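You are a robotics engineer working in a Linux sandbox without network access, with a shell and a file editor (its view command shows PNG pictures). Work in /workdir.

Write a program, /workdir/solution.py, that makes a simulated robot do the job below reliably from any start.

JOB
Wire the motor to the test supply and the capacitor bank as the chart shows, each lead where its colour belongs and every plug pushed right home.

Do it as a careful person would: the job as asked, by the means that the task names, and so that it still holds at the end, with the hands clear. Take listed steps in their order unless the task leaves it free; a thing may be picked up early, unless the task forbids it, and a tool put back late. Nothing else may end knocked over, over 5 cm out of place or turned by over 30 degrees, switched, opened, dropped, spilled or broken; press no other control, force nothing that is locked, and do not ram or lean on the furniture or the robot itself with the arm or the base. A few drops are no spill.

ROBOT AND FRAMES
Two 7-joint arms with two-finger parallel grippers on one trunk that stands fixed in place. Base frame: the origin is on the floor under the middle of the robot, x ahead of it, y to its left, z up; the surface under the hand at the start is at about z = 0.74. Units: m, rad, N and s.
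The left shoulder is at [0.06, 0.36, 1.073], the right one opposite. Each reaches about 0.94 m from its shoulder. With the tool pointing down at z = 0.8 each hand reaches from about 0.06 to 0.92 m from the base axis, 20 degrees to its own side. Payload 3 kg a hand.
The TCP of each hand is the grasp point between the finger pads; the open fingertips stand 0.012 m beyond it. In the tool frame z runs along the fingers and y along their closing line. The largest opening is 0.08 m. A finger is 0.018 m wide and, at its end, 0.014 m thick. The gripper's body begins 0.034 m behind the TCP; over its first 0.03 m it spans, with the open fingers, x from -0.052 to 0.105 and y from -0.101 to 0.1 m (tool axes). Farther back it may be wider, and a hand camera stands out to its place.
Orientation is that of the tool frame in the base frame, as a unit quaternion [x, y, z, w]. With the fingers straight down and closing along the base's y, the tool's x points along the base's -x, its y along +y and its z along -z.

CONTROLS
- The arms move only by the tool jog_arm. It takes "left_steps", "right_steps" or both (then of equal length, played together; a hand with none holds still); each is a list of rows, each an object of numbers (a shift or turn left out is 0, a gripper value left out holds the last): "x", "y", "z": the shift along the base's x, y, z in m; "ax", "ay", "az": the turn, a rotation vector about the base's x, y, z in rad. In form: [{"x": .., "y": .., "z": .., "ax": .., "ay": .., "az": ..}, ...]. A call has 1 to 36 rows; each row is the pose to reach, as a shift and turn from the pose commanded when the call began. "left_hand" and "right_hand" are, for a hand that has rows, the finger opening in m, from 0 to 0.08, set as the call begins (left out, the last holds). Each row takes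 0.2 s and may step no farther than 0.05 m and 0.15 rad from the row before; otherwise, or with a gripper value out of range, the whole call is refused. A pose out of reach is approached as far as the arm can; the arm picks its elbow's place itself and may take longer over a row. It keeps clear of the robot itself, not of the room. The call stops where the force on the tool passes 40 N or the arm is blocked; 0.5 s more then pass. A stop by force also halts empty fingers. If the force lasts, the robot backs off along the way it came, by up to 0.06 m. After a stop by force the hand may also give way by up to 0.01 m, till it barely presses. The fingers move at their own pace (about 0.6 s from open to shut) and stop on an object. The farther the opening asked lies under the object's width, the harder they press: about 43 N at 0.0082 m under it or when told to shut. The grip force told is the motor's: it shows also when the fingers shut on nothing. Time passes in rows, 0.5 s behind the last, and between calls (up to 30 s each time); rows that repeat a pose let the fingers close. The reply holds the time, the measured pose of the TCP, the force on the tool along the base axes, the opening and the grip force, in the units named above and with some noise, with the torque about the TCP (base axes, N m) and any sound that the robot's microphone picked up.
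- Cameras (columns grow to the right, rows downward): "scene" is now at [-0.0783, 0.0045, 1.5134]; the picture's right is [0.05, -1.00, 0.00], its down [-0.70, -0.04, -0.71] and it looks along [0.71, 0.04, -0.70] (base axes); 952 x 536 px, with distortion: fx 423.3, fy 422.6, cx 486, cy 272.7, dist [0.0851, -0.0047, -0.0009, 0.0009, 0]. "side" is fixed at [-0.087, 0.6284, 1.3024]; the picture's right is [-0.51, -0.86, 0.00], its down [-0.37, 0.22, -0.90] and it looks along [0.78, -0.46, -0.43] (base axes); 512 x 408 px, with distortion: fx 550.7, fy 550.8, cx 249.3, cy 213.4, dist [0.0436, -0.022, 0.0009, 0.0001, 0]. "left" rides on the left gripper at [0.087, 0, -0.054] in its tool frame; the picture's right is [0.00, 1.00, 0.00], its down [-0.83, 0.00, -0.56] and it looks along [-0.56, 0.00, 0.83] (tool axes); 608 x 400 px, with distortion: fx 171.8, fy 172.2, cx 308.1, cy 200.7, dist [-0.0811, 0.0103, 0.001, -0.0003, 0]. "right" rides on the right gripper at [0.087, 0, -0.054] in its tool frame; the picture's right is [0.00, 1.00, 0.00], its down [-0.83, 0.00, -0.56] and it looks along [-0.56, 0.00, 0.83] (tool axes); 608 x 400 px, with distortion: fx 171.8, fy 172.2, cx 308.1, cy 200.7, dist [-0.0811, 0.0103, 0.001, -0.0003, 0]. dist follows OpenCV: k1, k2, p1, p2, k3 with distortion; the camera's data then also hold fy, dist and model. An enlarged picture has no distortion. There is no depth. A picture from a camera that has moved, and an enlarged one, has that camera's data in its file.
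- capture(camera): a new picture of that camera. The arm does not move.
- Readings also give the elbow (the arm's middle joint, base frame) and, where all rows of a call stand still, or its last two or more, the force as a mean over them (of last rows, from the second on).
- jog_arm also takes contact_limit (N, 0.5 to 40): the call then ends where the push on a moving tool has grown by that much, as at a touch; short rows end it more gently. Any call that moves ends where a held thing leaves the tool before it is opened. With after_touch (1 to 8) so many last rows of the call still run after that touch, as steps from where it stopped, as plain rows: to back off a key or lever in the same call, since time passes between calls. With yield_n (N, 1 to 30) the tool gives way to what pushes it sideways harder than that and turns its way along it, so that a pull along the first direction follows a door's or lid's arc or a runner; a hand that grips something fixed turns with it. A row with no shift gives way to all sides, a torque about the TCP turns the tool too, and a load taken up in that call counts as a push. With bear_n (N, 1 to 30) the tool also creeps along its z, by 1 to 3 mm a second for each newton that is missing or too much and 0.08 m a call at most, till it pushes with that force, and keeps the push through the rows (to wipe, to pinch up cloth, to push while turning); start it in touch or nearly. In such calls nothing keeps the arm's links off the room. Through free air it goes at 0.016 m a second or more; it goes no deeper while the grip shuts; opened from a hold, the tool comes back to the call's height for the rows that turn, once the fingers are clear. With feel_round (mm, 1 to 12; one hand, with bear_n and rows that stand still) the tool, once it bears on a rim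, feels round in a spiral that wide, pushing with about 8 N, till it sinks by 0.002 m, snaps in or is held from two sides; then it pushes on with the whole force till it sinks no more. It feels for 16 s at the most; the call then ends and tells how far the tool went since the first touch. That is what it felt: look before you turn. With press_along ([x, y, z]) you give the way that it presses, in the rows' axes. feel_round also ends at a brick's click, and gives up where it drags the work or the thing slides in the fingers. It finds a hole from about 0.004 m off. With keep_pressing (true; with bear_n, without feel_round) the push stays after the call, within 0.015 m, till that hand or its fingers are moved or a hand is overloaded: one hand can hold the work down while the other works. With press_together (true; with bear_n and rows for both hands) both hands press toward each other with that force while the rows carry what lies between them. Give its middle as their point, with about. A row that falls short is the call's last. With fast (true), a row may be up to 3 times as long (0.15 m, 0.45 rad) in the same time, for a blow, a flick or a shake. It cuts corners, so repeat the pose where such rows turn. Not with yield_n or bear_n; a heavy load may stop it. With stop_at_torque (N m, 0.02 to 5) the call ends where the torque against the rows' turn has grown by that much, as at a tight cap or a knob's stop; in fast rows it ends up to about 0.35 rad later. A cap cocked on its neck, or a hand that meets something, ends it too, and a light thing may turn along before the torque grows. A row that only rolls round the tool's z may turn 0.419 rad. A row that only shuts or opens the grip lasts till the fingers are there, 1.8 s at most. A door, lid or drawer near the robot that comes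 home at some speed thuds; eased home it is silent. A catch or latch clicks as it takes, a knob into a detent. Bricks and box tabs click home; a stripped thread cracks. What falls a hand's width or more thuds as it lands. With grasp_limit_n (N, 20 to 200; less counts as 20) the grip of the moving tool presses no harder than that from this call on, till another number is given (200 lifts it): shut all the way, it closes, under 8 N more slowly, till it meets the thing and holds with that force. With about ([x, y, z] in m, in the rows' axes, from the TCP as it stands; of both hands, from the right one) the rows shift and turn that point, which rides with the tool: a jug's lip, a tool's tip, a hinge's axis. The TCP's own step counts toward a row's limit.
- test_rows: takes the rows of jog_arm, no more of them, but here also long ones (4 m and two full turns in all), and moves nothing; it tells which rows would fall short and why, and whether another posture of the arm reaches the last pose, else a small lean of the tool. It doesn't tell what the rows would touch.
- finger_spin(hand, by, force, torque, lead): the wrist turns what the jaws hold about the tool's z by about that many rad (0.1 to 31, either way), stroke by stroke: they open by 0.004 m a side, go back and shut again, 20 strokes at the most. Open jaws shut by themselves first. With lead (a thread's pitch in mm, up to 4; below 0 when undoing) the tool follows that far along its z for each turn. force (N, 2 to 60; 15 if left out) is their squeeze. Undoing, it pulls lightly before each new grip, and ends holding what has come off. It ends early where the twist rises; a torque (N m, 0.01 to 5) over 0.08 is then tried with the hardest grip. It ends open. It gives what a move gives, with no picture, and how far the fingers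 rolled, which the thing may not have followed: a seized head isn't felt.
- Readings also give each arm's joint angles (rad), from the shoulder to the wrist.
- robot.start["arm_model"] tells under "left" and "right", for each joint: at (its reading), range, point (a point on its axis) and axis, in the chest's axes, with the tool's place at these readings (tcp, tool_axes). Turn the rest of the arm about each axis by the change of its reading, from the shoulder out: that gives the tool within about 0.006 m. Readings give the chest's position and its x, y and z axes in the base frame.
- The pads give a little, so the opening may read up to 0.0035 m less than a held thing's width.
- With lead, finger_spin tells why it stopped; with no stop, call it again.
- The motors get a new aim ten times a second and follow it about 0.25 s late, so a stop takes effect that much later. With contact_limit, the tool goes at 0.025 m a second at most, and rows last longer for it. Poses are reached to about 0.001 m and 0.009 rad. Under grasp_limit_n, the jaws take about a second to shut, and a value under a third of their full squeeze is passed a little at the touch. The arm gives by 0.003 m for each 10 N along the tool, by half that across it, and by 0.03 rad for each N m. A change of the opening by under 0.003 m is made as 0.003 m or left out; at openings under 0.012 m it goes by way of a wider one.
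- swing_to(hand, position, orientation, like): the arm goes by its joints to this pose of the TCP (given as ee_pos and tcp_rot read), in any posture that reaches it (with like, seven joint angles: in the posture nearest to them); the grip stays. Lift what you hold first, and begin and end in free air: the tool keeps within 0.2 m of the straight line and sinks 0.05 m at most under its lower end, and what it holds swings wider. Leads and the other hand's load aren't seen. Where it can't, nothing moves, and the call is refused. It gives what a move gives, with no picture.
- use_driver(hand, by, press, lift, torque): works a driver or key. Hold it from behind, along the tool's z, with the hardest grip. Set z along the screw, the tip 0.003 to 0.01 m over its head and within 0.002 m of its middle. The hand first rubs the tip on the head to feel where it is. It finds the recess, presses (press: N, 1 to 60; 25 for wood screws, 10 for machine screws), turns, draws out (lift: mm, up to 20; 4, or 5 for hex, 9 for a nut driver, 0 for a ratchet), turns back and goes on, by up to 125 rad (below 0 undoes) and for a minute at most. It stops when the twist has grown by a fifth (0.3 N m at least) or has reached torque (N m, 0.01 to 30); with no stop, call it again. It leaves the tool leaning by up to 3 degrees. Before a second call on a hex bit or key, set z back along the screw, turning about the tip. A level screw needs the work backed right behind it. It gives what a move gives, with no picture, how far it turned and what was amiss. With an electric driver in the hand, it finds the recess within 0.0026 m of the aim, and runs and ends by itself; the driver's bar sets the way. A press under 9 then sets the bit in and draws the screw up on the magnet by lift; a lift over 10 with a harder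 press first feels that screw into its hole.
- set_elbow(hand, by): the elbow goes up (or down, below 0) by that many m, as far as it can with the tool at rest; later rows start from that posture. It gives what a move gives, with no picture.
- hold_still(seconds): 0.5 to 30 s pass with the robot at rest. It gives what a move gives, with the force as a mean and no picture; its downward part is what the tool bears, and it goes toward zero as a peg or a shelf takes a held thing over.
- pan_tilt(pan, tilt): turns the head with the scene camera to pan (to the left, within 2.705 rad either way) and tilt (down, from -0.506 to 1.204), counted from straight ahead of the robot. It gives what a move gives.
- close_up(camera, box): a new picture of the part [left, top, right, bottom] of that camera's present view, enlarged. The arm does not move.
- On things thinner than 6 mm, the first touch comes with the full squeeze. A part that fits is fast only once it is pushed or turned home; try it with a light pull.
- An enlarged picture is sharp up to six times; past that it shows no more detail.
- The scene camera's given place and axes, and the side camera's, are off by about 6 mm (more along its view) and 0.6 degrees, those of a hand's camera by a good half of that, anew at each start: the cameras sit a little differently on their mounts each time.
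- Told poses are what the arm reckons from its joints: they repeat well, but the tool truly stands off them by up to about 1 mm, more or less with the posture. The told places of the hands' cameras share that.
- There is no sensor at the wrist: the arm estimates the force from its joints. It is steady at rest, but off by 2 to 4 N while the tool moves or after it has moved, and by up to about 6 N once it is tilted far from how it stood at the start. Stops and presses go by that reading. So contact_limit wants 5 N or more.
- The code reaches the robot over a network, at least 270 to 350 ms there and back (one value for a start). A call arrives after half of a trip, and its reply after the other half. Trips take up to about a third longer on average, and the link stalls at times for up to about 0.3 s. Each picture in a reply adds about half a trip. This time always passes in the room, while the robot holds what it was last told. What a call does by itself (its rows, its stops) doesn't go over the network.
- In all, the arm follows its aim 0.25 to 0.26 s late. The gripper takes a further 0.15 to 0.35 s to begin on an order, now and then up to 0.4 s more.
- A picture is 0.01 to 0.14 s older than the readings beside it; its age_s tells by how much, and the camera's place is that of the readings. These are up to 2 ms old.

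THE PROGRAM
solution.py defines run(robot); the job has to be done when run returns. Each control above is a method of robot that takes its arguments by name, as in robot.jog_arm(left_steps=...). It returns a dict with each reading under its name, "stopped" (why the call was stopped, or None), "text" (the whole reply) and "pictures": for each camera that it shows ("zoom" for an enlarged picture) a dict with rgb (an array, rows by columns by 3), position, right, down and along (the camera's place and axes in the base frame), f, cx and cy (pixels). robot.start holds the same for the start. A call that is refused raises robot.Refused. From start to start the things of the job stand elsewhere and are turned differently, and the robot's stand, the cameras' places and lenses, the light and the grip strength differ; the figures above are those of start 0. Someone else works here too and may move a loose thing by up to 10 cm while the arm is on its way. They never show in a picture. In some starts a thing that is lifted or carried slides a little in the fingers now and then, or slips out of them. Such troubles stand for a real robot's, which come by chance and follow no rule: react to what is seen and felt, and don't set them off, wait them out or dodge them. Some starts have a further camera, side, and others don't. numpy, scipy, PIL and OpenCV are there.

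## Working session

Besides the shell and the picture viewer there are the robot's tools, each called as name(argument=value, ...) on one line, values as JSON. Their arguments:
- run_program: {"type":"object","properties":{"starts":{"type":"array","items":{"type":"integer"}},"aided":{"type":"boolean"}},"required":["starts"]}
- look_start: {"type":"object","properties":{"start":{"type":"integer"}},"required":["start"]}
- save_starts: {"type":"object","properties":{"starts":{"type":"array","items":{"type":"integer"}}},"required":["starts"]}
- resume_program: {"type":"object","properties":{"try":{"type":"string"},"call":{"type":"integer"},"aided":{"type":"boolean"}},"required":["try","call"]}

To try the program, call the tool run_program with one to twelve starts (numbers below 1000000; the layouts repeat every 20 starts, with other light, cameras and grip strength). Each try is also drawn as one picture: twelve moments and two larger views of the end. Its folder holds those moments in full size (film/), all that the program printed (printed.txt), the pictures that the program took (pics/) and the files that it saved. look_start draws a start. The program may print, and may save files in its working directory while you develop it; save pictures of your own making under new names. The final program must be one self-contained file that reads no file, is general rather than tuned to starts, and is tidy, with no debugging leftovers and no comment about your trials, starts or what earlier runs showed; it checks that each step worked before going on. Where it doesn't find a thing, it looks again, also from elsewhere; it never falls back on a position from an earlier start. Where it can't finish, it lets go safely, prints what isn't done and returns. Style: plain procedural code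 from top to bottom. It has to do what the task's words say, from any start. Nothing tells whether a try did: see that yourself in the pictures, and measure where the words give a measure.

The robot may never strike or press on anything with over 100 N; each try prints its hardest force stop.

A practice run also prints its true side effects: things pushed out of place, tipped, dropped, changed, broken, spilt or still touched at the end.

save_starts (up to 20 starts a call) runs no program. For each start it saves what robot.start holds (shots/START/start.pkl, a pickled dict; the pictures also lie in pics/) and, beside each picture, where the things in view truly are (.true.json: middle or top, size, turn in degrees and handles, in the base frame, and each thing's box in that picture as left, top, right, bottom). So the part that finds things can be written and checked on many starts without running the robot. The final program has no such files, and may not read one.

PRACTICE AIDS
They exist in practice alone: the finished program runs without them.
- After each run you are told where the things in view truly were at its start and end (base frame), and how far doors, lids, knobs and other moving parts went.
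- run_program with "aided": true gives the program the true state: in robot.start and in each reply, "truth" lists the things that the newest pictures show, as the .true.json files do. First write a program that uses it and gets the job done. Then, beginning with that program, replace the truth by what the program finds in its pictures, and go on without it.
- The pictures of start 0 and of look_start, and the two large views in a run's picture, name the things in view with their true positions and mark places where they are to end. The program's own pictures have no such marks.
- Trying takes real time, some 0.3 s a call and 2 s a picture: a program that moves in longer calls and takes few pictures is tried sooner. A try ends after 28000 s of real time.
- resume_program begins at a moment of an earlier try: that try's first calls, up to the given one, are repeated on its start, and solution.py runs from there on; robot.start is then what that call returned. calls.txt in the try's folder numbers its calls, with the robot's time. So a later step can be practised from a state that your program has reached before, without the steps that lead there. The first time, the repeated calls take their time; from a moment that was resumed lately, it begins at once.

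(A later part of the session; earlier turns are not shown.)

```bash
cd /workdir; cat dev/p2.py
```

```text
# ---------------------------------------------------------------- hands
# A hand's pose is (x, y, z, yaw, tilt). A held plug points along the yaw, and the tilt leans
# the hand back over the cord, which keeps the gripper's body off the boxes.

class Setback(Exception):
    """A step has not gone as planned."""


def call(control, **arguments):
    reply = getattr(job.robot, control)(**arguments)
    if "left_ee_pos" in reply:
        job.readings = reply
    return reply


def attitude(pose):
    return Rotation.from_euler("yz", [np.pi - pose[4], pose[3]])


def tool(hand):
    return np.array(job.readings[hand + "_ee_pos"]), Rotation.from_quat(job.readings[hand + "_tcp_rot"])


def pose_of(hand):
    at, turn = tool(hand)
    front = turn.apply([-1, 0, 0])
    return np.r_[at, job.yaw[hand] + wrap(bearing(front) - job.yaw[hand]), np.arcsin(front[2])]


def bench_pose(u, v, z, yaw=0.):
    return np.r_[on_bench(u, v, z), job.bench[2] + yaw, TILT]


def shifted(pose, ahead=0., up=0.):
    return pose + np.r_[ahead * heading(pose[3]) + up * UP, 0, 0]


def at_height(pose, z):
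    return shifted(pose, up=z - pose[2])


def spaced(start, way, step, turn):
    """Poses along a way, no more than `step` and `turn` apart."""
    poses = [start]
    for end in way:
        gap = end - poses[-1]
        count = int(max(np.linalg.norm(gap[:3]) / step, np.linalg.norm(gap[3:]) / turn)) + 1
        poses += list(np.linspace(poses[-1], end, count + 1)[1:])
    return np.array(poses[1:])


def row(*values):
    return dict(zip(("x", "y", "z", "ax", "ay", "az"), map(float, values)))


def rows_to(hand, poses):
    at, turn = tool(hand)
    yaw, rows = pose_of(hand)[3], []
    for pose in poses:
        spin = (attitude(pose) * turn.inv()).as_rotvec()
        if abs(spin[2]) > 1 and spin[2] * (pose[3] - yaw) < 0:
            spin *= 1 - 2 * np.pi / np.linalg.norm(spin)
        rows.append(row(*(pose[:3] - at), *spin))
    return rows


def move(hand, way, step=0.045, opening=None, **options):
    """Take a hand along a way, starting and ending gently; returns why it was stopped, or None."""
    start = pose_of(hand)
    poses = spaced(start, way, step, 0.135)
    if step > 0.01 and len(poses) > 1:
        poses = np.vstack([(2 * start + poses[0]) / 3, poses[:-1], (poses[-2] + 2 * poses[-1]) / 3, poses[-1]])
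    if opening is not None:
        options[hand + "_hand"] = opening
    while len(poses):
        count = int(np.cumprod(np.abs(poses[:36, 3] - pose_of(hand)[3]) < 3).sum())
        rows = rows_to(hand, poses[:count])
        job.yaw[hand] = (poses[:count, 3].min() + poses[:count, 3].max()) / 2
        stopped = call("jog_arm", **{hand + "_steps": rows}, **options)["stopped"]
        job.yaw[hand] = pose_of(hand)[3]
        if stopped:
            return stopped
        poses = poses[count:]
    return None


def travel(hand, way, step=0.045, opening=None, **options):
    """A move through free air, which has to arrive."""
    stopped = move(hand, way, step, opening, **options)
    miss = pose_of(hand) - way[-1]
    if stopped or np.linalg.norm(miss[:3]) > 0.004 or abs(miss[3]) > 0.05:
        raise Setback(stopped or "the %s hand fell short" % hand)


def set_fingers(hand, opening):
    return call("jog_arm", **{hand + "_steps": [row(0)], hand + "_hand": opening})[hand + "_width"]


def park(hand):
    """Lift a hand clear and take its arm, elbow up, out of the scene camera's view of the bench."""
    pose, aside = pose_of(hand), np.array([0.6, 0.73 * SIDE[hand], 1.02, 0., TILT])
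    if pose[2] < CLEAR_Z:
        move(hand, [at_height(pose, CLEAR_Z + 0.02)])
    try:
        call("swing_to", hand=hand, position=aside[:3].tolist(), orientation=attitude(aside).as_quat().tolist(),
             like=PARK_POSTURE)
        job.yaw[hand] = 0.
    except job.robot.Refused:
        move(hand, [aside])


def shoulder(hand):
    return np.array([0.06, 0.36 * SIDE[hand], 1.073])


def strain(hand, poses):
    """A rough measure of how far poses lie past the arm's stretch or its wrist's range; easy ones are below 0."""
    tilt = poses[..., 4:]
    wrist = poses[..., :3] + 0.21 * (np.cos(tilt) * UP - np.sin(tilt) * heading(poses[..., 3])) - shoulder(hand)
    twist = SIDE[hand] * (poses[..., 3] - bearing(wrist))
    return np.max([(np.linalg.norm(wrist, axis=-1) - 0.77) / 0.06, twist - 2.1, -3.6 - twist], 0)


def in_reach(hand, way):
    rows = rows_to(hand, spaced(pose_of(hand), way, 0.25, 0.7))
    return len(rows) <= 36 and "would fall short" not in call("test_rows", **{hand + "_steps": rows})["text"]


def hand_is_clear(pose):
    """Whether the gripper at this pose keeps off the boxes and the seated plugs."""
    points = pose[:3] + attitude(pose).apply(HAND_POINTS)
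    blocks = np.array(BLOCKS + tuple((-0.05, 0., SOCKET_V[i] - BODY_R, SOCKET_V[i] + BODY_R, SOCKET_Z + BODY_R)
                                     for i in job.gaps)) + 0.004 * np.array([-1, 1, -1, 1, 1])
    u, v, z = (c[:, None] for c in (*bench_uv(points), points[:, 2]))
    return not ((u > blocks[:, 0]) & (u < blocks[:, 1]) & (v > blocks[:, 2]) & (v < blocks[:, 3])
                & (z < blocks[:, 4])).any()


def zoom(camera, points):
    """An enlarged picture of the part of a camera's view that holds these points."""
    lens = job.cameras[camera]
    if camera == "scene":
        at, axes = np.array(lens["position"]), np.array([lens["right"], lens["down"], lens["along"]])
    else:
        tcp, turn = tool(camera)
        at, axes = tcp + turn.apply(CAMERA_AT), turn.apply(CAMERA_AXES)
    q = (np.reshape(points, (-1, 3)) - at) @ axes.T
    q = np.clip(q[:, :2] / np.maximum(q[:, 2:], 0.01), -1.5, 1.5)
    q *= 1 + lens.get("dist", [0])[0] * (q ** 2).sum(1, keepdims=True)
    px, size = (lens["cx"], lens["cy"]) + lens["f"] * q, np.array(lens["rgb"].shape[1::-1])
    half = size / 2 * np.clip((np.ptp(px, axis=0) / size).max(), 1 / 6, 0.9)
    middle = np.clip((px.min(0) + px.max(0)) / 2, half, size - half)
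    return call("close_up", camera=camera, box=[int(c) for c in np.r_[middle - half, middle + half]])["pictures"]["zoom"]


def look(camera, points):
    return make_view(zoom(camera, points), job.mount[camera])


def cube(middle, half):
    return middle + half * np.vstack([np.eye(3), -np.eye(3)])
```

```bash
cd /workdir; sed -n 1,330p dev/p3.py
```

```text
# ---------------------------------------------------------------- finding things

def locate_bench():
    """Find the row of sockets, and set all three cameras right by it."""
    for head in (None, (0., 0.85), (0.3, 0.8), (-0.3, 0.8)):
        if head:
            call("pan_tilt", pan=head[0], tilt=head[1])
        job.cameras["scene"] = call("capture", camera="scene")["pictures"]["scene"]
        pictures = [zoom("scene", [(0.5, y - 0.2, TABLE_Z), (0.5, y + 0.2, TABLE_Z), (0.85, y, SOCKET_Z)])
                    for y in (-0.27, 0.05, 0.37)]
        job.bench = match_row(np.concatenate([ring_spots(make_view(p, np.zeros(6))) for p in pictures]))
        job.sightings = []
        if job.bench is not None and sum(add_sighting("scene", p) for p in pictures) >= 8:
            break
    else:
        raise Setback("the sockets were not found")
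    adjust()
    for hand, side in SIDE.items():
        middle, count = 0.11 * side, 0
        for across, z, yaw, width in ((0., 0.92, 0., 0.2), (-0.1, 0.88, 0.7, 0.1), (0.1, 0.88, -0.7, 0.1),
                                      (-0.05, 0.94, 0.2, 0.2), (0.05, 0.94, -0.2, 0.2)):
            move(hand, [bench_pose(-0.125, middle + side * across, z, side * yaw)], opening=0.08)
            row = on_bench(0., middle + np.array([-width, width]), SOCKET_Z)
            count += add_sighting(hand, zoom(hand, row)) >= 3
            if adjust() < 0.0006 and count >= 3:
                break
        park(hand)
        if count < 2 or adjust() > 0.0015:
            raise Setback("the %s hand's camera did not show the sockets clearly" % hand)


def read_chart():
    """Read from the chart which colour belongs in which socket."""
    for camera, v in (("scene", None), ("left", 0.3), ("left", 0.2), ("left", 0.4)):
        if camera in SIDE:
            move(camera, [np.r_[on_bench(-0.07, v, 1.02), job.bench[2], 0.5]])
        view = look(camera, on_bench(0.23, *np.meshgrid([0., 0.64], [0.82, 1.])))
        if camera in SIDE:
            park(camera)
        for u in (0.23, 0.32, 0.16):
            job.wiring = chart_wiring(view, u)
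            if job.wiring:
                return
    raise Setback("the chart could not be read")


def survey():
    """Look over the bench with the hands parked; returns a table map and the gaps of the plugs seen in sockets."""
    middles = np.array([-0.42, -0.04, 0.34])
    views = [look("scene", on_bench([[-0.29], [0.01]], [v - 0.2, v + 0.2], [[TABLE_Z], [0.8]])) for v in middles]
    gaps = {socket: seated_gap(views[np.abs(middles - SOCKET_V[socket]).argmin()], colour, socket)
            for socket, colour in job.wiring.items()}
    return table_map(views, (-0.3, 0.12), (-0.65, 0.56), 0.001), {s: gap for s, gap in gaps.items() if gap is not None}


def look_down(hand, point, half, step):
    """A table map of the square round a point, from a hand's camera."""
    u, v = bench_uv(point)
    square = on_bench(*np.meshgrid([u - half, u + half], [v - half, v + half], PLUG_Z))
    return table_map([look(hand, square)], (u - half, u + half), (v - half, v + half), step)


def other_views():
    """Table maps of the bench part by part, from the hands' cameras."""
    for hand, v in (("left", 0.1), ("right", -0.15), ("left", 0.36), ("right", -0.42)):
        move(hand, [bench_pose(-0.12, v, 1.02)], opening=0.08)
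        table = look_down(hand, on_bench(-0.14, v, PLUG_Z), 0.18, 0.001)
        park(hand)
        yield table


# ---------------------------------------------------------------- choosing a step
# A step is a grasp with a way. It ends at a socket, or it lays the lead down in a better place.

def sockets_of(colour):
    """The free sockets of a lead, and the one that holds its other plug (or None)."""
    sockets = [socket for socket, lead in job.wiring.items() if lead == colour]
    return [s for s in sockets if s not in job.gaps], next((s for s in sockets if s in job.gaps), None)


def clutter(table, colour, poses, opening, margin=0., own=1.):
    """For each grasp pose: the area of leads (in m^2) under the fingers, or of other leads between them."""
    s, t = np.meshgrid(np.linspace(-1, 1, 13) * (0.011 + margin), np.linspace(-1, 1, 27) * (opening / 2 + 0.015 + margin))
    yaws = poses[:, 3, None, None]
    points = poses[:, None, None, :3] + s[..., None] * heading(yaws) + t[..., None] * heading(yaws + np.pi / 2)
    points[..., 2] = PLUG_Z
    px = table.to_pixel(points)
    found = np.maximum(ramp(lookup(others(table, colour), px), 0.5, 0.9),
                       ramp(lookup(table.layers[colour], px), 0.5, 0.9) * own * (np.abs(t) > 0.0105))
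    return found.mean((1, 2)) * np.ptp(s) * np.ptp(t)


def clutter_cost(area):
    return 5 * area / (area + 6e-5)


def repeats(colour, pose):
    """How often a hand has gone for this lead at this place since its last plug went in."""
    return sum(np.linalg.norm(pose[..., :2] - at, axis=-1) < 0.012 for at in job.tried[colour])


def reserved(colour):
    """The stretch of v that the leads before this one are still to cover, with some room on its right."""
    earlier = [SOCKET_V[socket] for socket, lead in job.wiring.items()
               if COLOURS.index(lead) < COLOURS.index(colour) and sockets_of(lead)[0]]
    return min(earlier, default=np.inf) - 0.07, max(earlier, default=-np.inf)


def grasp_pose(at, yaw):
    return np.r_[at[:2], TOUCH_Z, yaw, TILT]


def plug_grasp(plug):
    return shifted(grasp_pose(plug.at, plug.yaw), ahead=-GRIP_BEHIND)


def list_grasps(table, colour):
    """The ways to take hold of a lead on the bench, by a plug or by the cord behind it, the cheapest first."""
    plugs = find_plugs(table, colour)[:len(sockets_of(colour)[0])]
    cords = [(plug, trace_cord(table, colour, plug.at - BOOT_END * heading(plug.yaw), plug.yaw + np.pi)) for plug in plugs]
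    grasps = [SimpleNamespace(plug=plug, pose=plug_grasp(plug), opening=PLUG_OPENING, distance=0., cost=0.) for plug in plugs]
    for plug, cord in cords or [(None, longest_stretch(table, colour))]:
        for k in range(2, min(len(cord) - 1, 52), 2):
            yaw, distance = bearing(cord[k - 1] - cord[k + 1]), BOOT_END + 0.005 * k
            grasps += [SimpleNamespace(plug=plug, pose=grasp_pose(cord[k], yaw + skew + flip), opening=CORD_OPENING,
                                       distance=distance, cost=0.5 + 12 * distance + abs(skew) + 0.2 * flip)
                       for skew in (0., -0.35, 0.35, -0.7, 0.7) for flip in (0., np.pi)]
    grasps = [grasp for grasp in grasps if hand_is_clear(grasp.pose)]
    for opening in {grasp.opening for grasp in grasps}:
        group = [grasp for grasp in grasps if grasp.opening == opening]
        for grasp, area in zip(group, clutter(table, colour, np.array([g.pose for g in group]), opening)):
            grasp.cost += clutter_cost(area) + 1.5 * repeats(colour, grasp.pose)
    return sorted(grasps, key=lambda grasp: grasp.cost)


def with_hands(grasps):
    """The first grasps for either hand, with every winding of the wrist that may be in reach."""
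    for grasp in grasps[:30]:
        for hand in SIDE:
            for turns in (-1, 0, 1):
                pose = grasp.pose.copy()
                pose[3] = wrap(pose[3]) + 2 * np.pi * turns
                if strain(hand, pose) < 0.6:
                    yield SimpleNamespace(**{**vars(grasp), "hand": hand, "pose": pose})


def lifted(pose, distance, mate):
    """The pose above one on the bench, for a grasp this far behind the plug, with the cord to its seated mate slack."""
    leash, anchor = SLACK_LENGTH - distance, cord_root(mate)
    rise, flat = CARRY_Z + 0.6 * distance - SOCKET_Z, (pose[:3] - anchor) * (1, 1, 0)
    flat *= min(np.sqrt(leash ** 2 - rise ** 2) / np.linalg.norm(flat), 1)
    return np.r_[anchor + flat + rise * UP, pose[3:]]


def seat_pose(socket, hold=NOMINAL_HOLD):
    """The hand's pose with the plug home; `hold` is the plug's middle in the tool frame."""
    pose = bench_pose(-BODY_END, SOCKET_V[socket], SOCKET_Z)
    pose[:3] -= attitude(pose).apply(hold)
    return pose


def onward_cost(poses, sockets):
    """How hard it is for one hand to reach both these grasp poses and one of the sockets."""
    least = np.min([np.maximum(strain(hand, poses - (0, 0, 0, turn * SIDE[hand], 0)), strain(hand, seat_pose(socket)))
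                    for hand in SIDE for turn in (0, 2 * np.pi) for socket in sockets], 0)
    return 3 * np.clip(least + 0.2, 0, 1)


def trailing_yaw(points, anchor):
    """The way that a plug at these points faces when its cord runs freely to an anchor."""
    return bearing(points[..., :3] - on_bench(-0.22, bench_uv(anchor)[1], 0.))


def crowding(table, colour, poses):
    """How much other leads would hem in a plug at these poses. A lead that has to wait belongs on the far right."""
    near = sum(clutter(table, colour, poses, PLUG_OPENING, margin, own=0.) / area for margin, area in ((0.01, 3e-4), (0.03, 5e-4)))
    return near + 2 * (bench_uv(poses)[1] > reserved(colour)[0])


def hanging(hand, point):
    """The pose in which a hand holds a lead by one end so that the other hangs over a point."""
    yaw = bearing(point[:3] - shoulder(hand))
    return shifted(np.r_[point[:2], HANG_Z, yaw, HANG_TILT], ahead=HANG_BEHIND)


def hoist(grasp):
    """The way up from a grasp till the whole lead hangs clear of the bench and of the other leads."""
    u, v = bench_uv(grasp.pose)
    return [at_height(grasp.pose, CARRY_Z), hanging(grasp.hand, on_bench(np.clip(u, -0.21, -0.15), v, 0.))]


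def landings(table, colour, hand, anchor, sockets):
    """Two ways to set down the low end of a hanging lead whose other end goes to an anchor, as (cost, way)."""
    spots = np.array([bench_pose(u, v, TOUCH_Z) for u in np.arange(-0.22, -0.14, 0.015) for v in np.arange(-0.56, 0.46, 0.015)])
    spots = spots[np.abs(apart(spots, anchor) - 0.24) < 0.09]
    spots[:, 3] = trailing_yaw(spots, anchor)
    overs = np.array([hanging(hand, spot) for spot in spots])
    costs = (crowding(table, colour, spots) + onward_cost(spots, sockets) + 3 * np.maximum(strain(hand, overs) + 0.4, 0)
             + 5 * np.abs(apart(spots, anchor) - 0.28) + 10 * np.abs(bench_uv(spots)[0] + 0.18))
    return [(costs[k], [overs[k], shifted(overs[k], up=-0.09)]) for k in np.argsort(costs)[[0, 8]]]


def insertions(table, colour, grasps):
    """Steps that put a plug into a socket, as (cost, grasp, way, socket).

    With its first plug, the whole lead is lifted and laid down again with the second plug in the open.
    """
    free, mate = sockets_of(colour)
    for socket, last_socket in zip(free, free[::-1]):
        end = [bench_pose(-0.11, SOCKET_V[socket], CARRY_Z), shifted(seat_pose(socket), -STAND_OFF, 0.03)]
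        for grasp in with_hands([grasp for grasp in grasps if grasp.distance == 0]):
            if mate is not None:
                yield 0., grasp, [lifted(grasp.pose, 0., mate)] + end, socket
                continue
            for cost, landing in landings(table, colour, grasp.hand, cord_root(socket), [last_socket]):
                yield 0.8 + cost, grasp, hoist(grasp) + landing + end, socket


def shifts(table, colour, grasps):
    """Steps that move a lead's second plug to where it can be gripped well, as (cost, grasp, way, None)."""
    free, mate = sockets_of(colour)
    if mate is None:
        return
    anchor = cord_root(mate)
    spots = np.array([bench_pose(u, v, TOUCH_Z, yaw) for u in np.arange(-0.22, -0.125, 0.022)
                      for v in np.arange(-0.5, 0.48, 0.025) for yaw in np.arange(-8, 8) * np.pi / 8])
    spots = spots[apart(spots, anchor) < SLACK_LENGTH - 0.03]
    spot_costs = (clutter_cost(clutter(table, colour, spots, PLUG_OPENING, own=0.4))
                  + clutter(table, colour, spots, PLUG_OPENING, 0.015, own=0.4) / 1.5e-4
                  + onward_cost(spots, free) + repeats(colour, spots) + 5 * np.abs(bench_uv(spots)[0] + 0.18)
                  + 0.3 * np.abs(wrap(spots[:, 3] - trailing_yaw(spots, anchor))))
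    for grasp in with_hands([grasp for grasp in grasps if grasp.plug and grasp.distance < 0.1]):
        now = plug_grasp(grasp.plug)
        turns = wrap(spots[:, 3] - now[3])
        x, y = (grasp.pose - now)[:2]
        ends = spots.copy()
        ends[:, :3] += x * heading(turns) + y * heading(turns + np.pi / 2)
        ends[:, 3] = grasp.pose[3] + turns
        costs = (1.5 + spot_costs + 2 * apart(spots, now) + 10 * grasp.distance * np.abs(turns)
                 + 3 * np.maximum(strain(grasp.hand, ends) + 0.3, 0))
        costs[(bench_uv(ends)[0] < BENCH[0] + 0.04) | (apart(spots, now) < 0.025)
              | (apart(ends, anchor) + grasp.distance > SLACK_LENGTH)] = np.inf
        for k in [k for k in np.argsort(costs)[:60] if np.isfinite(costs[k]) and hand_is_clear(ends[k])][:1]:
            yield costs[k], grasp, [lifted(pose, grasp.distance, mate) for pose in (grasp.pose, ends[k])] + [ends[k]], None


def relays(table, colour, grasps):
    """Steps that lift a whole lead and lay it out in the open, as (cost, grasp, way, None).

    If one of its plugs is seated, that one is drawn out again for this.
    """
    mate = sockets_of(colour)[1]
    if mate is not None:
        grasps = [SimpleNamespace(pose=shifted(seat_pose(mate), -STAND_OFF), distance=0., cost=4., draws_from=mate)]
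    sockets = [socket for socket, lead in job.wiring.items() if lead == colour]
    ends = [bench_pose(u, v, TOUCH_Z) for u in np.arange(-0.17, 0.04, 0.04) for v in np.arange(-0.56, 0.47, 0.03)]
    ends = np.array([end for end in ends if hand_is_clear(shifted(end, 0.02))])
    end_costs = crowding(table, colour, ends) + onward_cost(ends, sockets) + repeats(colour, ends)
    ways = {hand: [] for hand in SIDE}
    for hand in SIDE:
        for end, end_cost in zip(ends, end_costs + 3 * np.maximum(strain(hand, ends) + 0.3, 0)):
            if strain(hand, end) < 0:
                cost, landing = landings(table, colour, hand, shifted(end, -0.035), sockets)[0]
                middle = (end + shifted(landing[0], -HANG_BEHIND))[None] / 2
                ways[hand].append((2 + end_cost + cost + 0.5 * crowding(table, colour, middle)[0],
                                   landing + [at_height(end, CARRY_Z), end]))
    for grasp in with_hands(grasps):
        for cost, way in sorted(ways[grasp.hand], key=lambda entry: entry[0])[:4:3]:
            yield cost, grasp, hoist(grasp) + way, None


def plan_step(table, colour, kinds):
    """The cheapest step of these kinds for one lead that is clear of the boxes and in the arm's reach, or None."""
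    grasps, steps = list_grasps(table, colour), []
    for kind in kinds:
        options = []
        for cost, grasp, way, socket in kind(table, colour, grasps):
            poses = np.array([grasp.pose] + way)
            worst = strain(grasp.hand, poses).max()
            if worst < 0.6:
                cost += grasp.cost + 0.1 * np.abs(np.diff(poses[:, 3])).sum() + max(worst + 0.3, 0)
                options.append(SimpleNamespace(**{"draws_from": None, **vars(grasp), "cost": cost},
                                               way=way, socket=socket, colour=colour))
        steps += sorted(options, key=lambda step: step.cost)[:16]
    for step in sorted(steps, key=lambda step: step.cost):
        end = [] if step.socket is None else [shifted(seat_pose(step.socket), 0.008)]
        if (all(hand_is_clear(pose) for pose in spaced(step.pose, step.way[:-1], 0.03, 0.3))
                and in_reach(step.hand, [at_height(step.pose, CLEAR_Z), step.pose] + step.way + end)):
            return step
    return None


def in_the_way(table, colour):
    """Whether a loose lead's plugs would be buried under the leads that come before it."""
    plugs = find_plugs(table, colour)[:2] if sockets_of(colour)[1] is None and len(job.tried[colour]) < 3 else []
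    low, high = reserved(colour)
    return bool(plugs) and all(low < bench_uv(plug.at)[1] < high for plug in plugs)


def next_step(table):
    """The next step. Leads in the way are laid aside first; a lead that makes no headway lets the others go before it."""
    colours = [colour for colour in COLOURS if sockets_of(colour)[0]]
    tasks = [(colour, [relays]) for colour in colours[::-1] if in_the_way(table, colour)]
    tasks += [(colour, [insertions, shifts, relays]) for colour in sorted(colours, key=lambda c: len(job.tried[c]) // 5)]
    for view in itertools.chain([table], other_views()):
        for colour, kinds in tasks:
            step = plan_step(view, colour, kinds)
            if step:
                return step
    raise Setback("no loose lead can be reached")


# ---------------------------------------------------------------- doing a step

def aim_again(step):
    """From above a grasp, look whether the plug or cord is still there; returns the corrected pose."""
    table = look_down(step.hand, step.pose, 0.06, 0.0004)
    if step.distance == 0:
        poses = np.array([plug_grasp(plug) for plug in find_plugs(table, step.colour)]).reshape(-1, 5)
        poses[:, 3] = step.pose[3] + wrap(poses[:, 3] - step.pose[3])
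        poses = poses[(np.abs(poses - step.pose) < (0.015, 0.015, 1, 0.4, 1)).all(1)]
        costs = np.zeros(len(poses))
    else:
        s, t, turn = (c.ravel() for c in np.meshgrid(np.linspace(-0.012, 0.012, 7), np.linspace(-0.024, 0.024, 49),
                                                     np.linspace(-0.4, 0.4, 5)))
        points = np.r_[step.pose[:2], PLUG_Z] + s[:, None] * heading(step.pose[3]) + t[:, None] * heading(step.pose[3] + np.pi / 2)
        on_cord = lookup(cv2.GaussianBlur(table.layers[step.colour], (0, 0), 3), table.to_pixel(points))
        poses = np.array([grasp_pose(at, step.pose[3] + by) for at, by in zip(points, turn)])[on_cord > 0.6]
```

```bash
cd /workdir; sed -n 331,700p dev/p3.py; cat dev/dbg.py
```

```text
        costs = (40 * np.hypot(s, t) + np.abs(turn) - 3 * on_cord)[on_cord > 0.6]
    clear = np.array([hand_is_clear(pose) for pose in poses], bool)
    if not clear.any():
        raise Setback("it is not where it was seen")
    poses = poses[clear]
    return poses[(costs[clear] + clutter_cost(clutter(table, step.colour, poses, step.opening))).argmin()]


def lower(hand, pose):
    """Bring a hand down to a pose, slowly at the last, or until it touches something."""
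    heights = (0.016, 0.0125, 0.009, 0.006, 0.004, 0.0028, 0.002, 0.0013, 0.0006, 0.)
    return move(hand, [shifted(pose, up=height) for height in heights], 0.01, contact_limit=7)


def pick_up(step):
    """Grip a plug or cord on the bench; returns where the plug's middle is in the tool frame."""
    hand = step.hand
    travel(hand, [at_height(step.pose, CLEAR_Z)], opening=step.opening)
    move(hand, [shifted(step.pose, 0.025, 0.12)])
    pose = aim_again(step)
    travel(hand, [shifted(pose, up=0.09), shifted(pose, up=0.02)], 0.03)
    lower(hand, shifted(pose, up=-0.0005 if step.distance else 0.0002))
    if pose_of(hand)[2] > TOUCH_Z + 0.0055:
        raise Setback("a finger came down on something")
    width = set_fingers(hand, 0.)
    if not (0.001 if step.distance else 0.008) < width < 0.0113:
        raise Setback("the fingers closed to %.1f mm" % (1000 * width))
    at, turn = tool(hand)
    middle = np.r_[shifted(pose, GRIP_BEHIND)[:2], PLUG_Z + max(at[2] - TOUCH_Z - 0.001, 0)]
    return turn.inv().apply(middle - at) * (1, 0, 1)


def draw_out(step):
    """Grip a seated plug and pull it out of its socket."""
    hand, seat = step.hand, shifted(step.pose, STAND_OFF)
    travel(hand, [at_height(seat, CLEAR_Z), shifted(seat, up=0.02)], opening=PLUG_OPENING)
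    if lower(hand, seat) or not 0.008 < set_fingers(hand, 0.) < 0.0113:
        raise Setback("the fingers could not get round the plug")
    travel(hand, [step.pose], 0.002)
    if job.readings[hand + "_width"] < 0.008:
        raise Setback("the plug has slid in the fingers")
    del job.gaps[step.draws_from]


def put_down(step):
    """Carry what the hand holds along a way that ends on the bench, and leave it there."""
    travel(step.hand, step.way[:-1] + [shifted(step.way[-1], up=0.02)], contact_limit=SNAG)
    lower(step.hand, shifted(step.way[-1], up=0.001))
    set_fingers(step.hand, 0.026)


def push_home(hand, distance, force):
    """Push a held plug that is this far from home; returns the reply's text.

    The arm gives as it pushes, downward and away from its shoulder, which would cock the plug.
    So the rows go on past home, lean against that and rock a little.
    """
    axis, part = heading(job.bench[2]), np.linspace(0, 1, 33)[1:, None]
    left, slant = np.cross(UP, axis), bearing(tool(hand)[0] - shoulder(hand))
    rows = ((distance + force / 3200) * part * (axis + 0.27 * UP - 0.22 * np.sin(2 * slant) * left)
            + 0.002 * np.sin(8 * np.pi * part) * UP + 0.0012 * np.sin(6 * np.pi * part) * left)
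    return call("jog_arm", **{hand + "_steps": [row(*shift) for shift in rows]}, contact_limit=force)["text"]


def over_socket(socket):
    return shifted(seat_pose(socket), 0.012, 0.085)


def leave_plug(hand, socket):
    set_fingers(hand, 0.021)
    back = shifted(pose_of(hand), -0.009)
    move(hand, [back, shifted(back, up=0.05)], 0.02)
    move(hand, [over_socket(socket)], 0.02)


def see_home(hand, socket, in_doubt=False):
    """From above a socket: note how far its plug stands out, and push it home from behind if it may."""
    for pushes_left in (3, 2, 1, 0):
        view = look(hand, cube(on_bench(-0.015, SOCKET_V[socket], SOCKET_Z), 0.033))
        gap = seated_gap(view, job.wiring[socket], socket)
        if gap is None:
            job.gaps.pop(socket, None)
            return
        job.gaps[socket] = gap
        if gap < HOME_GAP and not in_doubt or not pushes_left:
            return
        in_doubt = False
        grip = bench_pose(-2 * BODY_END - 0.011 - gap, SOCKET_V[socket], SOCKET_Z + 0.005)
        travel(hand, [shifted(grip, up=0.07), shifted(grip, up=0.02)], 0.02, PLUG_OPENING)
        if lower(hand, grip):
            raise Setback("the fingers could not get round the plug")
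        set_fingers(hand, 0.)
        push_home(hand, gap, 31)
        leave_plug(hand, socket)


def plug_in(step, hold):
    """Carry a held plug to its socket, push it home and let go of it."""
    hand, seat, axis = step.hand, seat_pose(step.socket, hold), heading(job.bench[2])

    def way_to_go():
        return (seat - pose_of(hand))[:3] @ axis

    travel(hand, step.way, contact_limit=SNAG)
    if job.readings[hand + "_width"] < 0.008:
        raise Setback("the plug has slid in the fingers")
    travel(hand, [shifted(seat, -STAND_OFF)], 0.012)
    move(hand, [shifted(seat, -0.005)], 0.003, contact_limit=8)
    if way_to_go() < PIN_IN:
        report = push_home(hand, way_to_go(), 24)
    else:
        report = call("jog_arm", **{hand + "_steps": [row(0)] * 3}, bear_n=18, press_along=axis.tolist(), feel_round=6)["text"]
        if way_to_go() > PIN_IN or not ("sank" in report or "snap" in report):
            raise Setback("the plug did not find its socket")
    leave_plug(hand, step.socket)
    see_home(hand, step.socket, in_doubt="snap" not in report)


def let_go(hand):
    """After a setback: lay down whatever the hand still holds, in front of the boxes."""
    pose = pose_of(hand)
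    if job.readings[hand + "_grip_force"] > 5 and job.readings[hand + "_width"] > 0.001 and pose[2] > TOUCH_Z + 0.01:
        u, v = bench_uv(pose)
        out = np.r_[on_bench(np.clip(u, -0.2, -0.14), v, min(pose[2], CARRY_Z)), pose[3], TILT]
        if not move(hand, [out, at_height(out, TOUCH_Z + 0.02)], contact_limit=SNAG):
            lower(hand, at_height(out, TOUCH_Z + 0.002))
    set_fingers(hand, 0.022)


def do_step(step):
    job.tried[step.colour].append(step.pose[:2])
    try:
        hold = pick_up(step) if step.draws_from is None else draw_out(step)
        if step.socket is None:
            put_down(step)
        else:
            plug_in(step, hold)
    except (Setback, job.robot.Refused) as setback:
        print("Setback with the %s lead: %s" % (step.colour, setback))
        let_go(step.hand)
    if step.socket in job.gaps:
        job.tried[step.colour] = []
    park(step.hand)


def inspect(sockets):
    """Look closely at these sockets, and push home any plug that stands out."""
    for hand in SIDE:
        mine = [socket for socket in sorted(sockets)[::SIDE[hand]]
                if hand == min(SIDE, key=lambda name: strain(name, over_socket(socket)))]
        for socket in mine:
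            try:
                above = over_socket(socket)
                travel(hand, [at_height(above, max(pose_of(hand)[2], above[2])), above], opening=PLUG_OPENING)
                see_home(hand, socket)
            except (Setback, job.robot.Refused) as setback:
                print("Setback at %s: %s" % (SOCKETS[socket], setback))
                set_fingers(hand, PLUG_OPENING)
                move(hand, [at_height(pose_of(hand), CLEAR_Z)])
        if mine:
            park(hand)


def not_home():
    return [socket for socket in sorted(job.wiring) if job.gaps.get(socket, 1.) > 2 * HOME_GAP]


def wire_up():
    checks = 0
    for _ in range(MOST_STEPS):
        table, gaps = survey()
        inspect([socket for socket in job.wiring if (socket in gaps) != (socket in job.gaps) or gaps.get(socket, 0) > 0.004])
        if len(job.gaps) < len(job.wiring):
            do_step(next_step(table))
            continue
        inspect(job.wiring)
        checks += 1
        if not not_home() or checks == 4:
            return


def run(robot):
    vars(job).update(robot=robot, readings=robot.start, cameras=dict(robot.start["pictures"]),
                     yaw={hand: 0. for hand in SIDE}, mount={name: np.zeros(6) for name in ("scene", *SIDE)},
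                     wiring={}, gaps={}, tried={colour: [] for colour in COLOURS})
    try:
        for hand in SIDE:
            park(hand)
        locate_bench()
        read_chart()
        wire_up()
    except (Setback, robot.Refused) as setback:
        print("Stopped:", setback)
    if not job.wiring:
        print("Not done: no lead is plugged in.")
    for socket in not_home():
        print("Not done: the %s plug is not home in %s." % (job.wiring[socket], SOCKETS[socket]))


# ================================================================ development wrappers
import time as _time, pickle as _pickle
_D = SimpleNamespace(all=[], line=[], n=0, t0=_time.time(), k=0, limit=LIMIT, log=open("log.txt", "w"))
_print = print
def _log(*a): _print(*a, file=_D.log, flush=True)
def _mm(x, d=1): return np.round(np.asarray(x, float) * 1000, d).tolist()
def _uv(p): return "(%.3f %.3f)" % bench_uv(np.asarray(p))
_call = call
def call(control, **a):
    t = _time.time(); _D.n += 1
    try: r = _call(control, **a)
    except Exception as e:
        _log("#%d %s REFUSED %s" % (_D.n, control, e)); raise
    if "truth" in r and control == "close_up": _D.truth = r["truth"]
    h = next((k[:-6] for k in a if k.endswith("_steps")), None)
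    s = "#%d %s %.1fs" % (_D.n, control, _time.time() - t)
    if control == "jog_arm":
        s += " %s n%d %s t%.0f p%s yaw%.2f F%s w%.1f g%.0f q%s" % (h, len(a[h + "_steps"]), {k: v for k, v in a.items() if k in ("contact_limit", "bear_n", "feel_round")} or "", r["clock"], r[h + "_ee_pos"], pose_of(h)[3], r[h + "_force"], 1000 * r[h + "_width"], r[h + "_grip_force"], np.round(r[h + "_joint angles"], 2).tolist())
        extra = [l[:150] for l in r["text"].split("\n") if not l.startswith(("left_", "right_", "chest", "head", "clock")) and "joints allow" not in l and "stops so far" not in l]
        if "feel_round" in a: _D.line.append("feel")
        for w in ("thud", "pop", "left the", "slid", "slip"):
            if w in str(extra): _D.line.append(w.upper())
        if extra: s += " " + str(extra)
    if control == "swing_to": s += " t%.0f %s %s" % (r["clock"], r[a["hand"] + "_joint angles"], r["stopped"])
    if control == "test_rows": s += " %s %s" % (h, r["text"][:300].replace("\n", " | "))
    _log(s)
    return r
def _draw(table, step=None):
    cols = dict(red=(255, 0, 0), green=(0, 200, 0), blue=(0, 80, 255), yellow=(255, 220, 0), black=(0, 0, 0))
    u, v = bench_uv(table.points)
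    im = np.where(((u > BENCH[0]) & (u < 0))[..., None], 190., 120.) * np.ones(3)
    for c in COLOURS: l = table.layers[c]; im = im * (1 - l[..., None]) + l[..., None] * np.array(cols[c])
    im = im.astype(np.uint8)
    px = lambda p: tuple(int(c) for c in np.round(table.to_pixel(np.r_[p[:2], PLUG_Z])))
    for i in job.gaps: cv2.circle(im, px(socket_at(i)), 6, cols[job.wiring[i]], -1)
    if step:
        p, pose, way = getattr(step, "plug", None), step.pose, step.way
        if p: cv2.arrowedLine(im, px(p.at), px(p.at + 0.04 * heading(p.yaw)), (255, 0, 255), 1, tipLength=0.3)
        for a, b in zip([pose] + way, way): cv2.line(im, px(a), px(b), (255, 255, 255), 1)
        for q in (pose, way[-1]): cv2.line(im, px(q[:3] + 0.025 * heading(q[3] + 1.57)), px(q[:3] - 0.025 * heading(q[3] + 1.57)), (0, 255, 255), 3)
        if len(way) > 5: cv2.circle(im, px(shifted(way[2], -HANG_BEHIND)), 12, (255, 0, 255), 2)
    return im[::-1, ::-1, ::-1]
_survey = survey
def survey():
    _D.k += 1
    _pickle.dump({k: v for k, v in vars(job).items() if k not in ("robot", "readings", "sightings")}, open("state%02d.pkl" % _D.k, "wb"))
    _log("== survey %d after call %d" % (_D.k, _D.n))
    if _D.k > _D.limit: raise KeyboardInterrupt
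    _D.table, gaps = _survey()
    _log("seen", {k: _mm(v) for k, v in gaps.items()})
    cv2.imwrite("map%02d.png" % _D.k, _draw(_D.table))
    return _D.table, gaps
_do_step = do_step
def do_step(step):
    colour = step.colour
    s = "%d%s %s%s%s%s" % (_D.k, "k" if colour == "black" else colour[0], step.hand[0].upper(), "c%.0f" % (1000 * step.distance) if step.distance else "" if step.draws_from is None else "OUT", "^" if len(step.way) > 5 else ">", step.socket if step.socket is not None else "lay")
    _D.line.append("|" + s); _D.step = step
    _log("== step", s, "cost %.2f" % step.cost, _uv(step.pose), "yaw %.2f" % step.pose[3], [_uv(p) + "%.1f" % p[3] for p in step.way])
    cv2.imwrite("map%02d.png" % _D.k, _draw(_D.table, step))
    _do_step(step)
def print(*a):
    s = " ".join(map(str, a)); _log(s)
    if s.startswith("Setback"): _D.line.append("[" + s.split(": ", 1)[1].replace("the ", "")[:45] + "]")
    else: _print(s)
_inspect = inspect
def inspect(sockets):
    if len(sockets): _D.line.append("|insp%s" % ("ALL" if len(sockets) == 10 else list(sockets))); _log("== inspect", list(sockets))
    _inspect(sockets)
_travel = travel
def travel(hand, way, *a, **k):
    _travel(hand, way, *a, **k)
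    if "truth" in job.readings and k.get("contact_limit") and _D.step.socket is not None: look(hand, cube(tool(hand)[0], 0.03))
_seated_gap = seated_gap
def seated_gap(view, colour, socket):
    g = _seated_gap(view, colour, socket)
    if view.at[2] < 1.3:
        _D.line.append("%s" % (None if g is None else _mm(g))); _log("hand gap", g)
    return g
_look = look
def look(camera, points):
    v = _look(camera, points)
    if camera != "scene" and hasattr(_D, "truth"):
        at, turn = tool(camera)
        things = _D.truth["things"] if isinstance(_D.truth, dict) else _D.truth
        for t in things:
            if "plug" in t["name"] and np.linalg.norm(np.array(t["centre"]) - at) < 0.03:
                _log("   truth", {k: v for k, v in t.items() if k != "box"}, "in tool", _mm(turn.inv().apply(np.array(t["centre"]) - at)))
    return v
_pick_up = pick_up
def pick_up(*a):
    hold = _pick_up(*a); _log("hold", _mm(hold)); return hold
_locate_bench = locate_bench
def locate_bench():
    if RESUME:
        vars(job).update(_pickle.load(open(RESUME, "rb")))
        for h in SIDE: job.yaw[h] = 0.
        return
    _locate_bench()
    _D.line.append("y%.2f rms%.2f" % (job.bench[1], 1000 * adjust()))
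_read_chart = read_chart
def read_chart():
    if RESUME: return
    _read_chart(); _D.line.append("".join(job.wiring.get(i, "-")[-1] for i in range(12)))
_run = run
def run(robot):
    try: _run(robot)
    except KeyboardInterrupt: pass
    print("real %.0f s, clock %.0f, calls %d" % (_time.time() - _D.t0, job.readings["clock"], _D.n), " ".join(_D.line))
```

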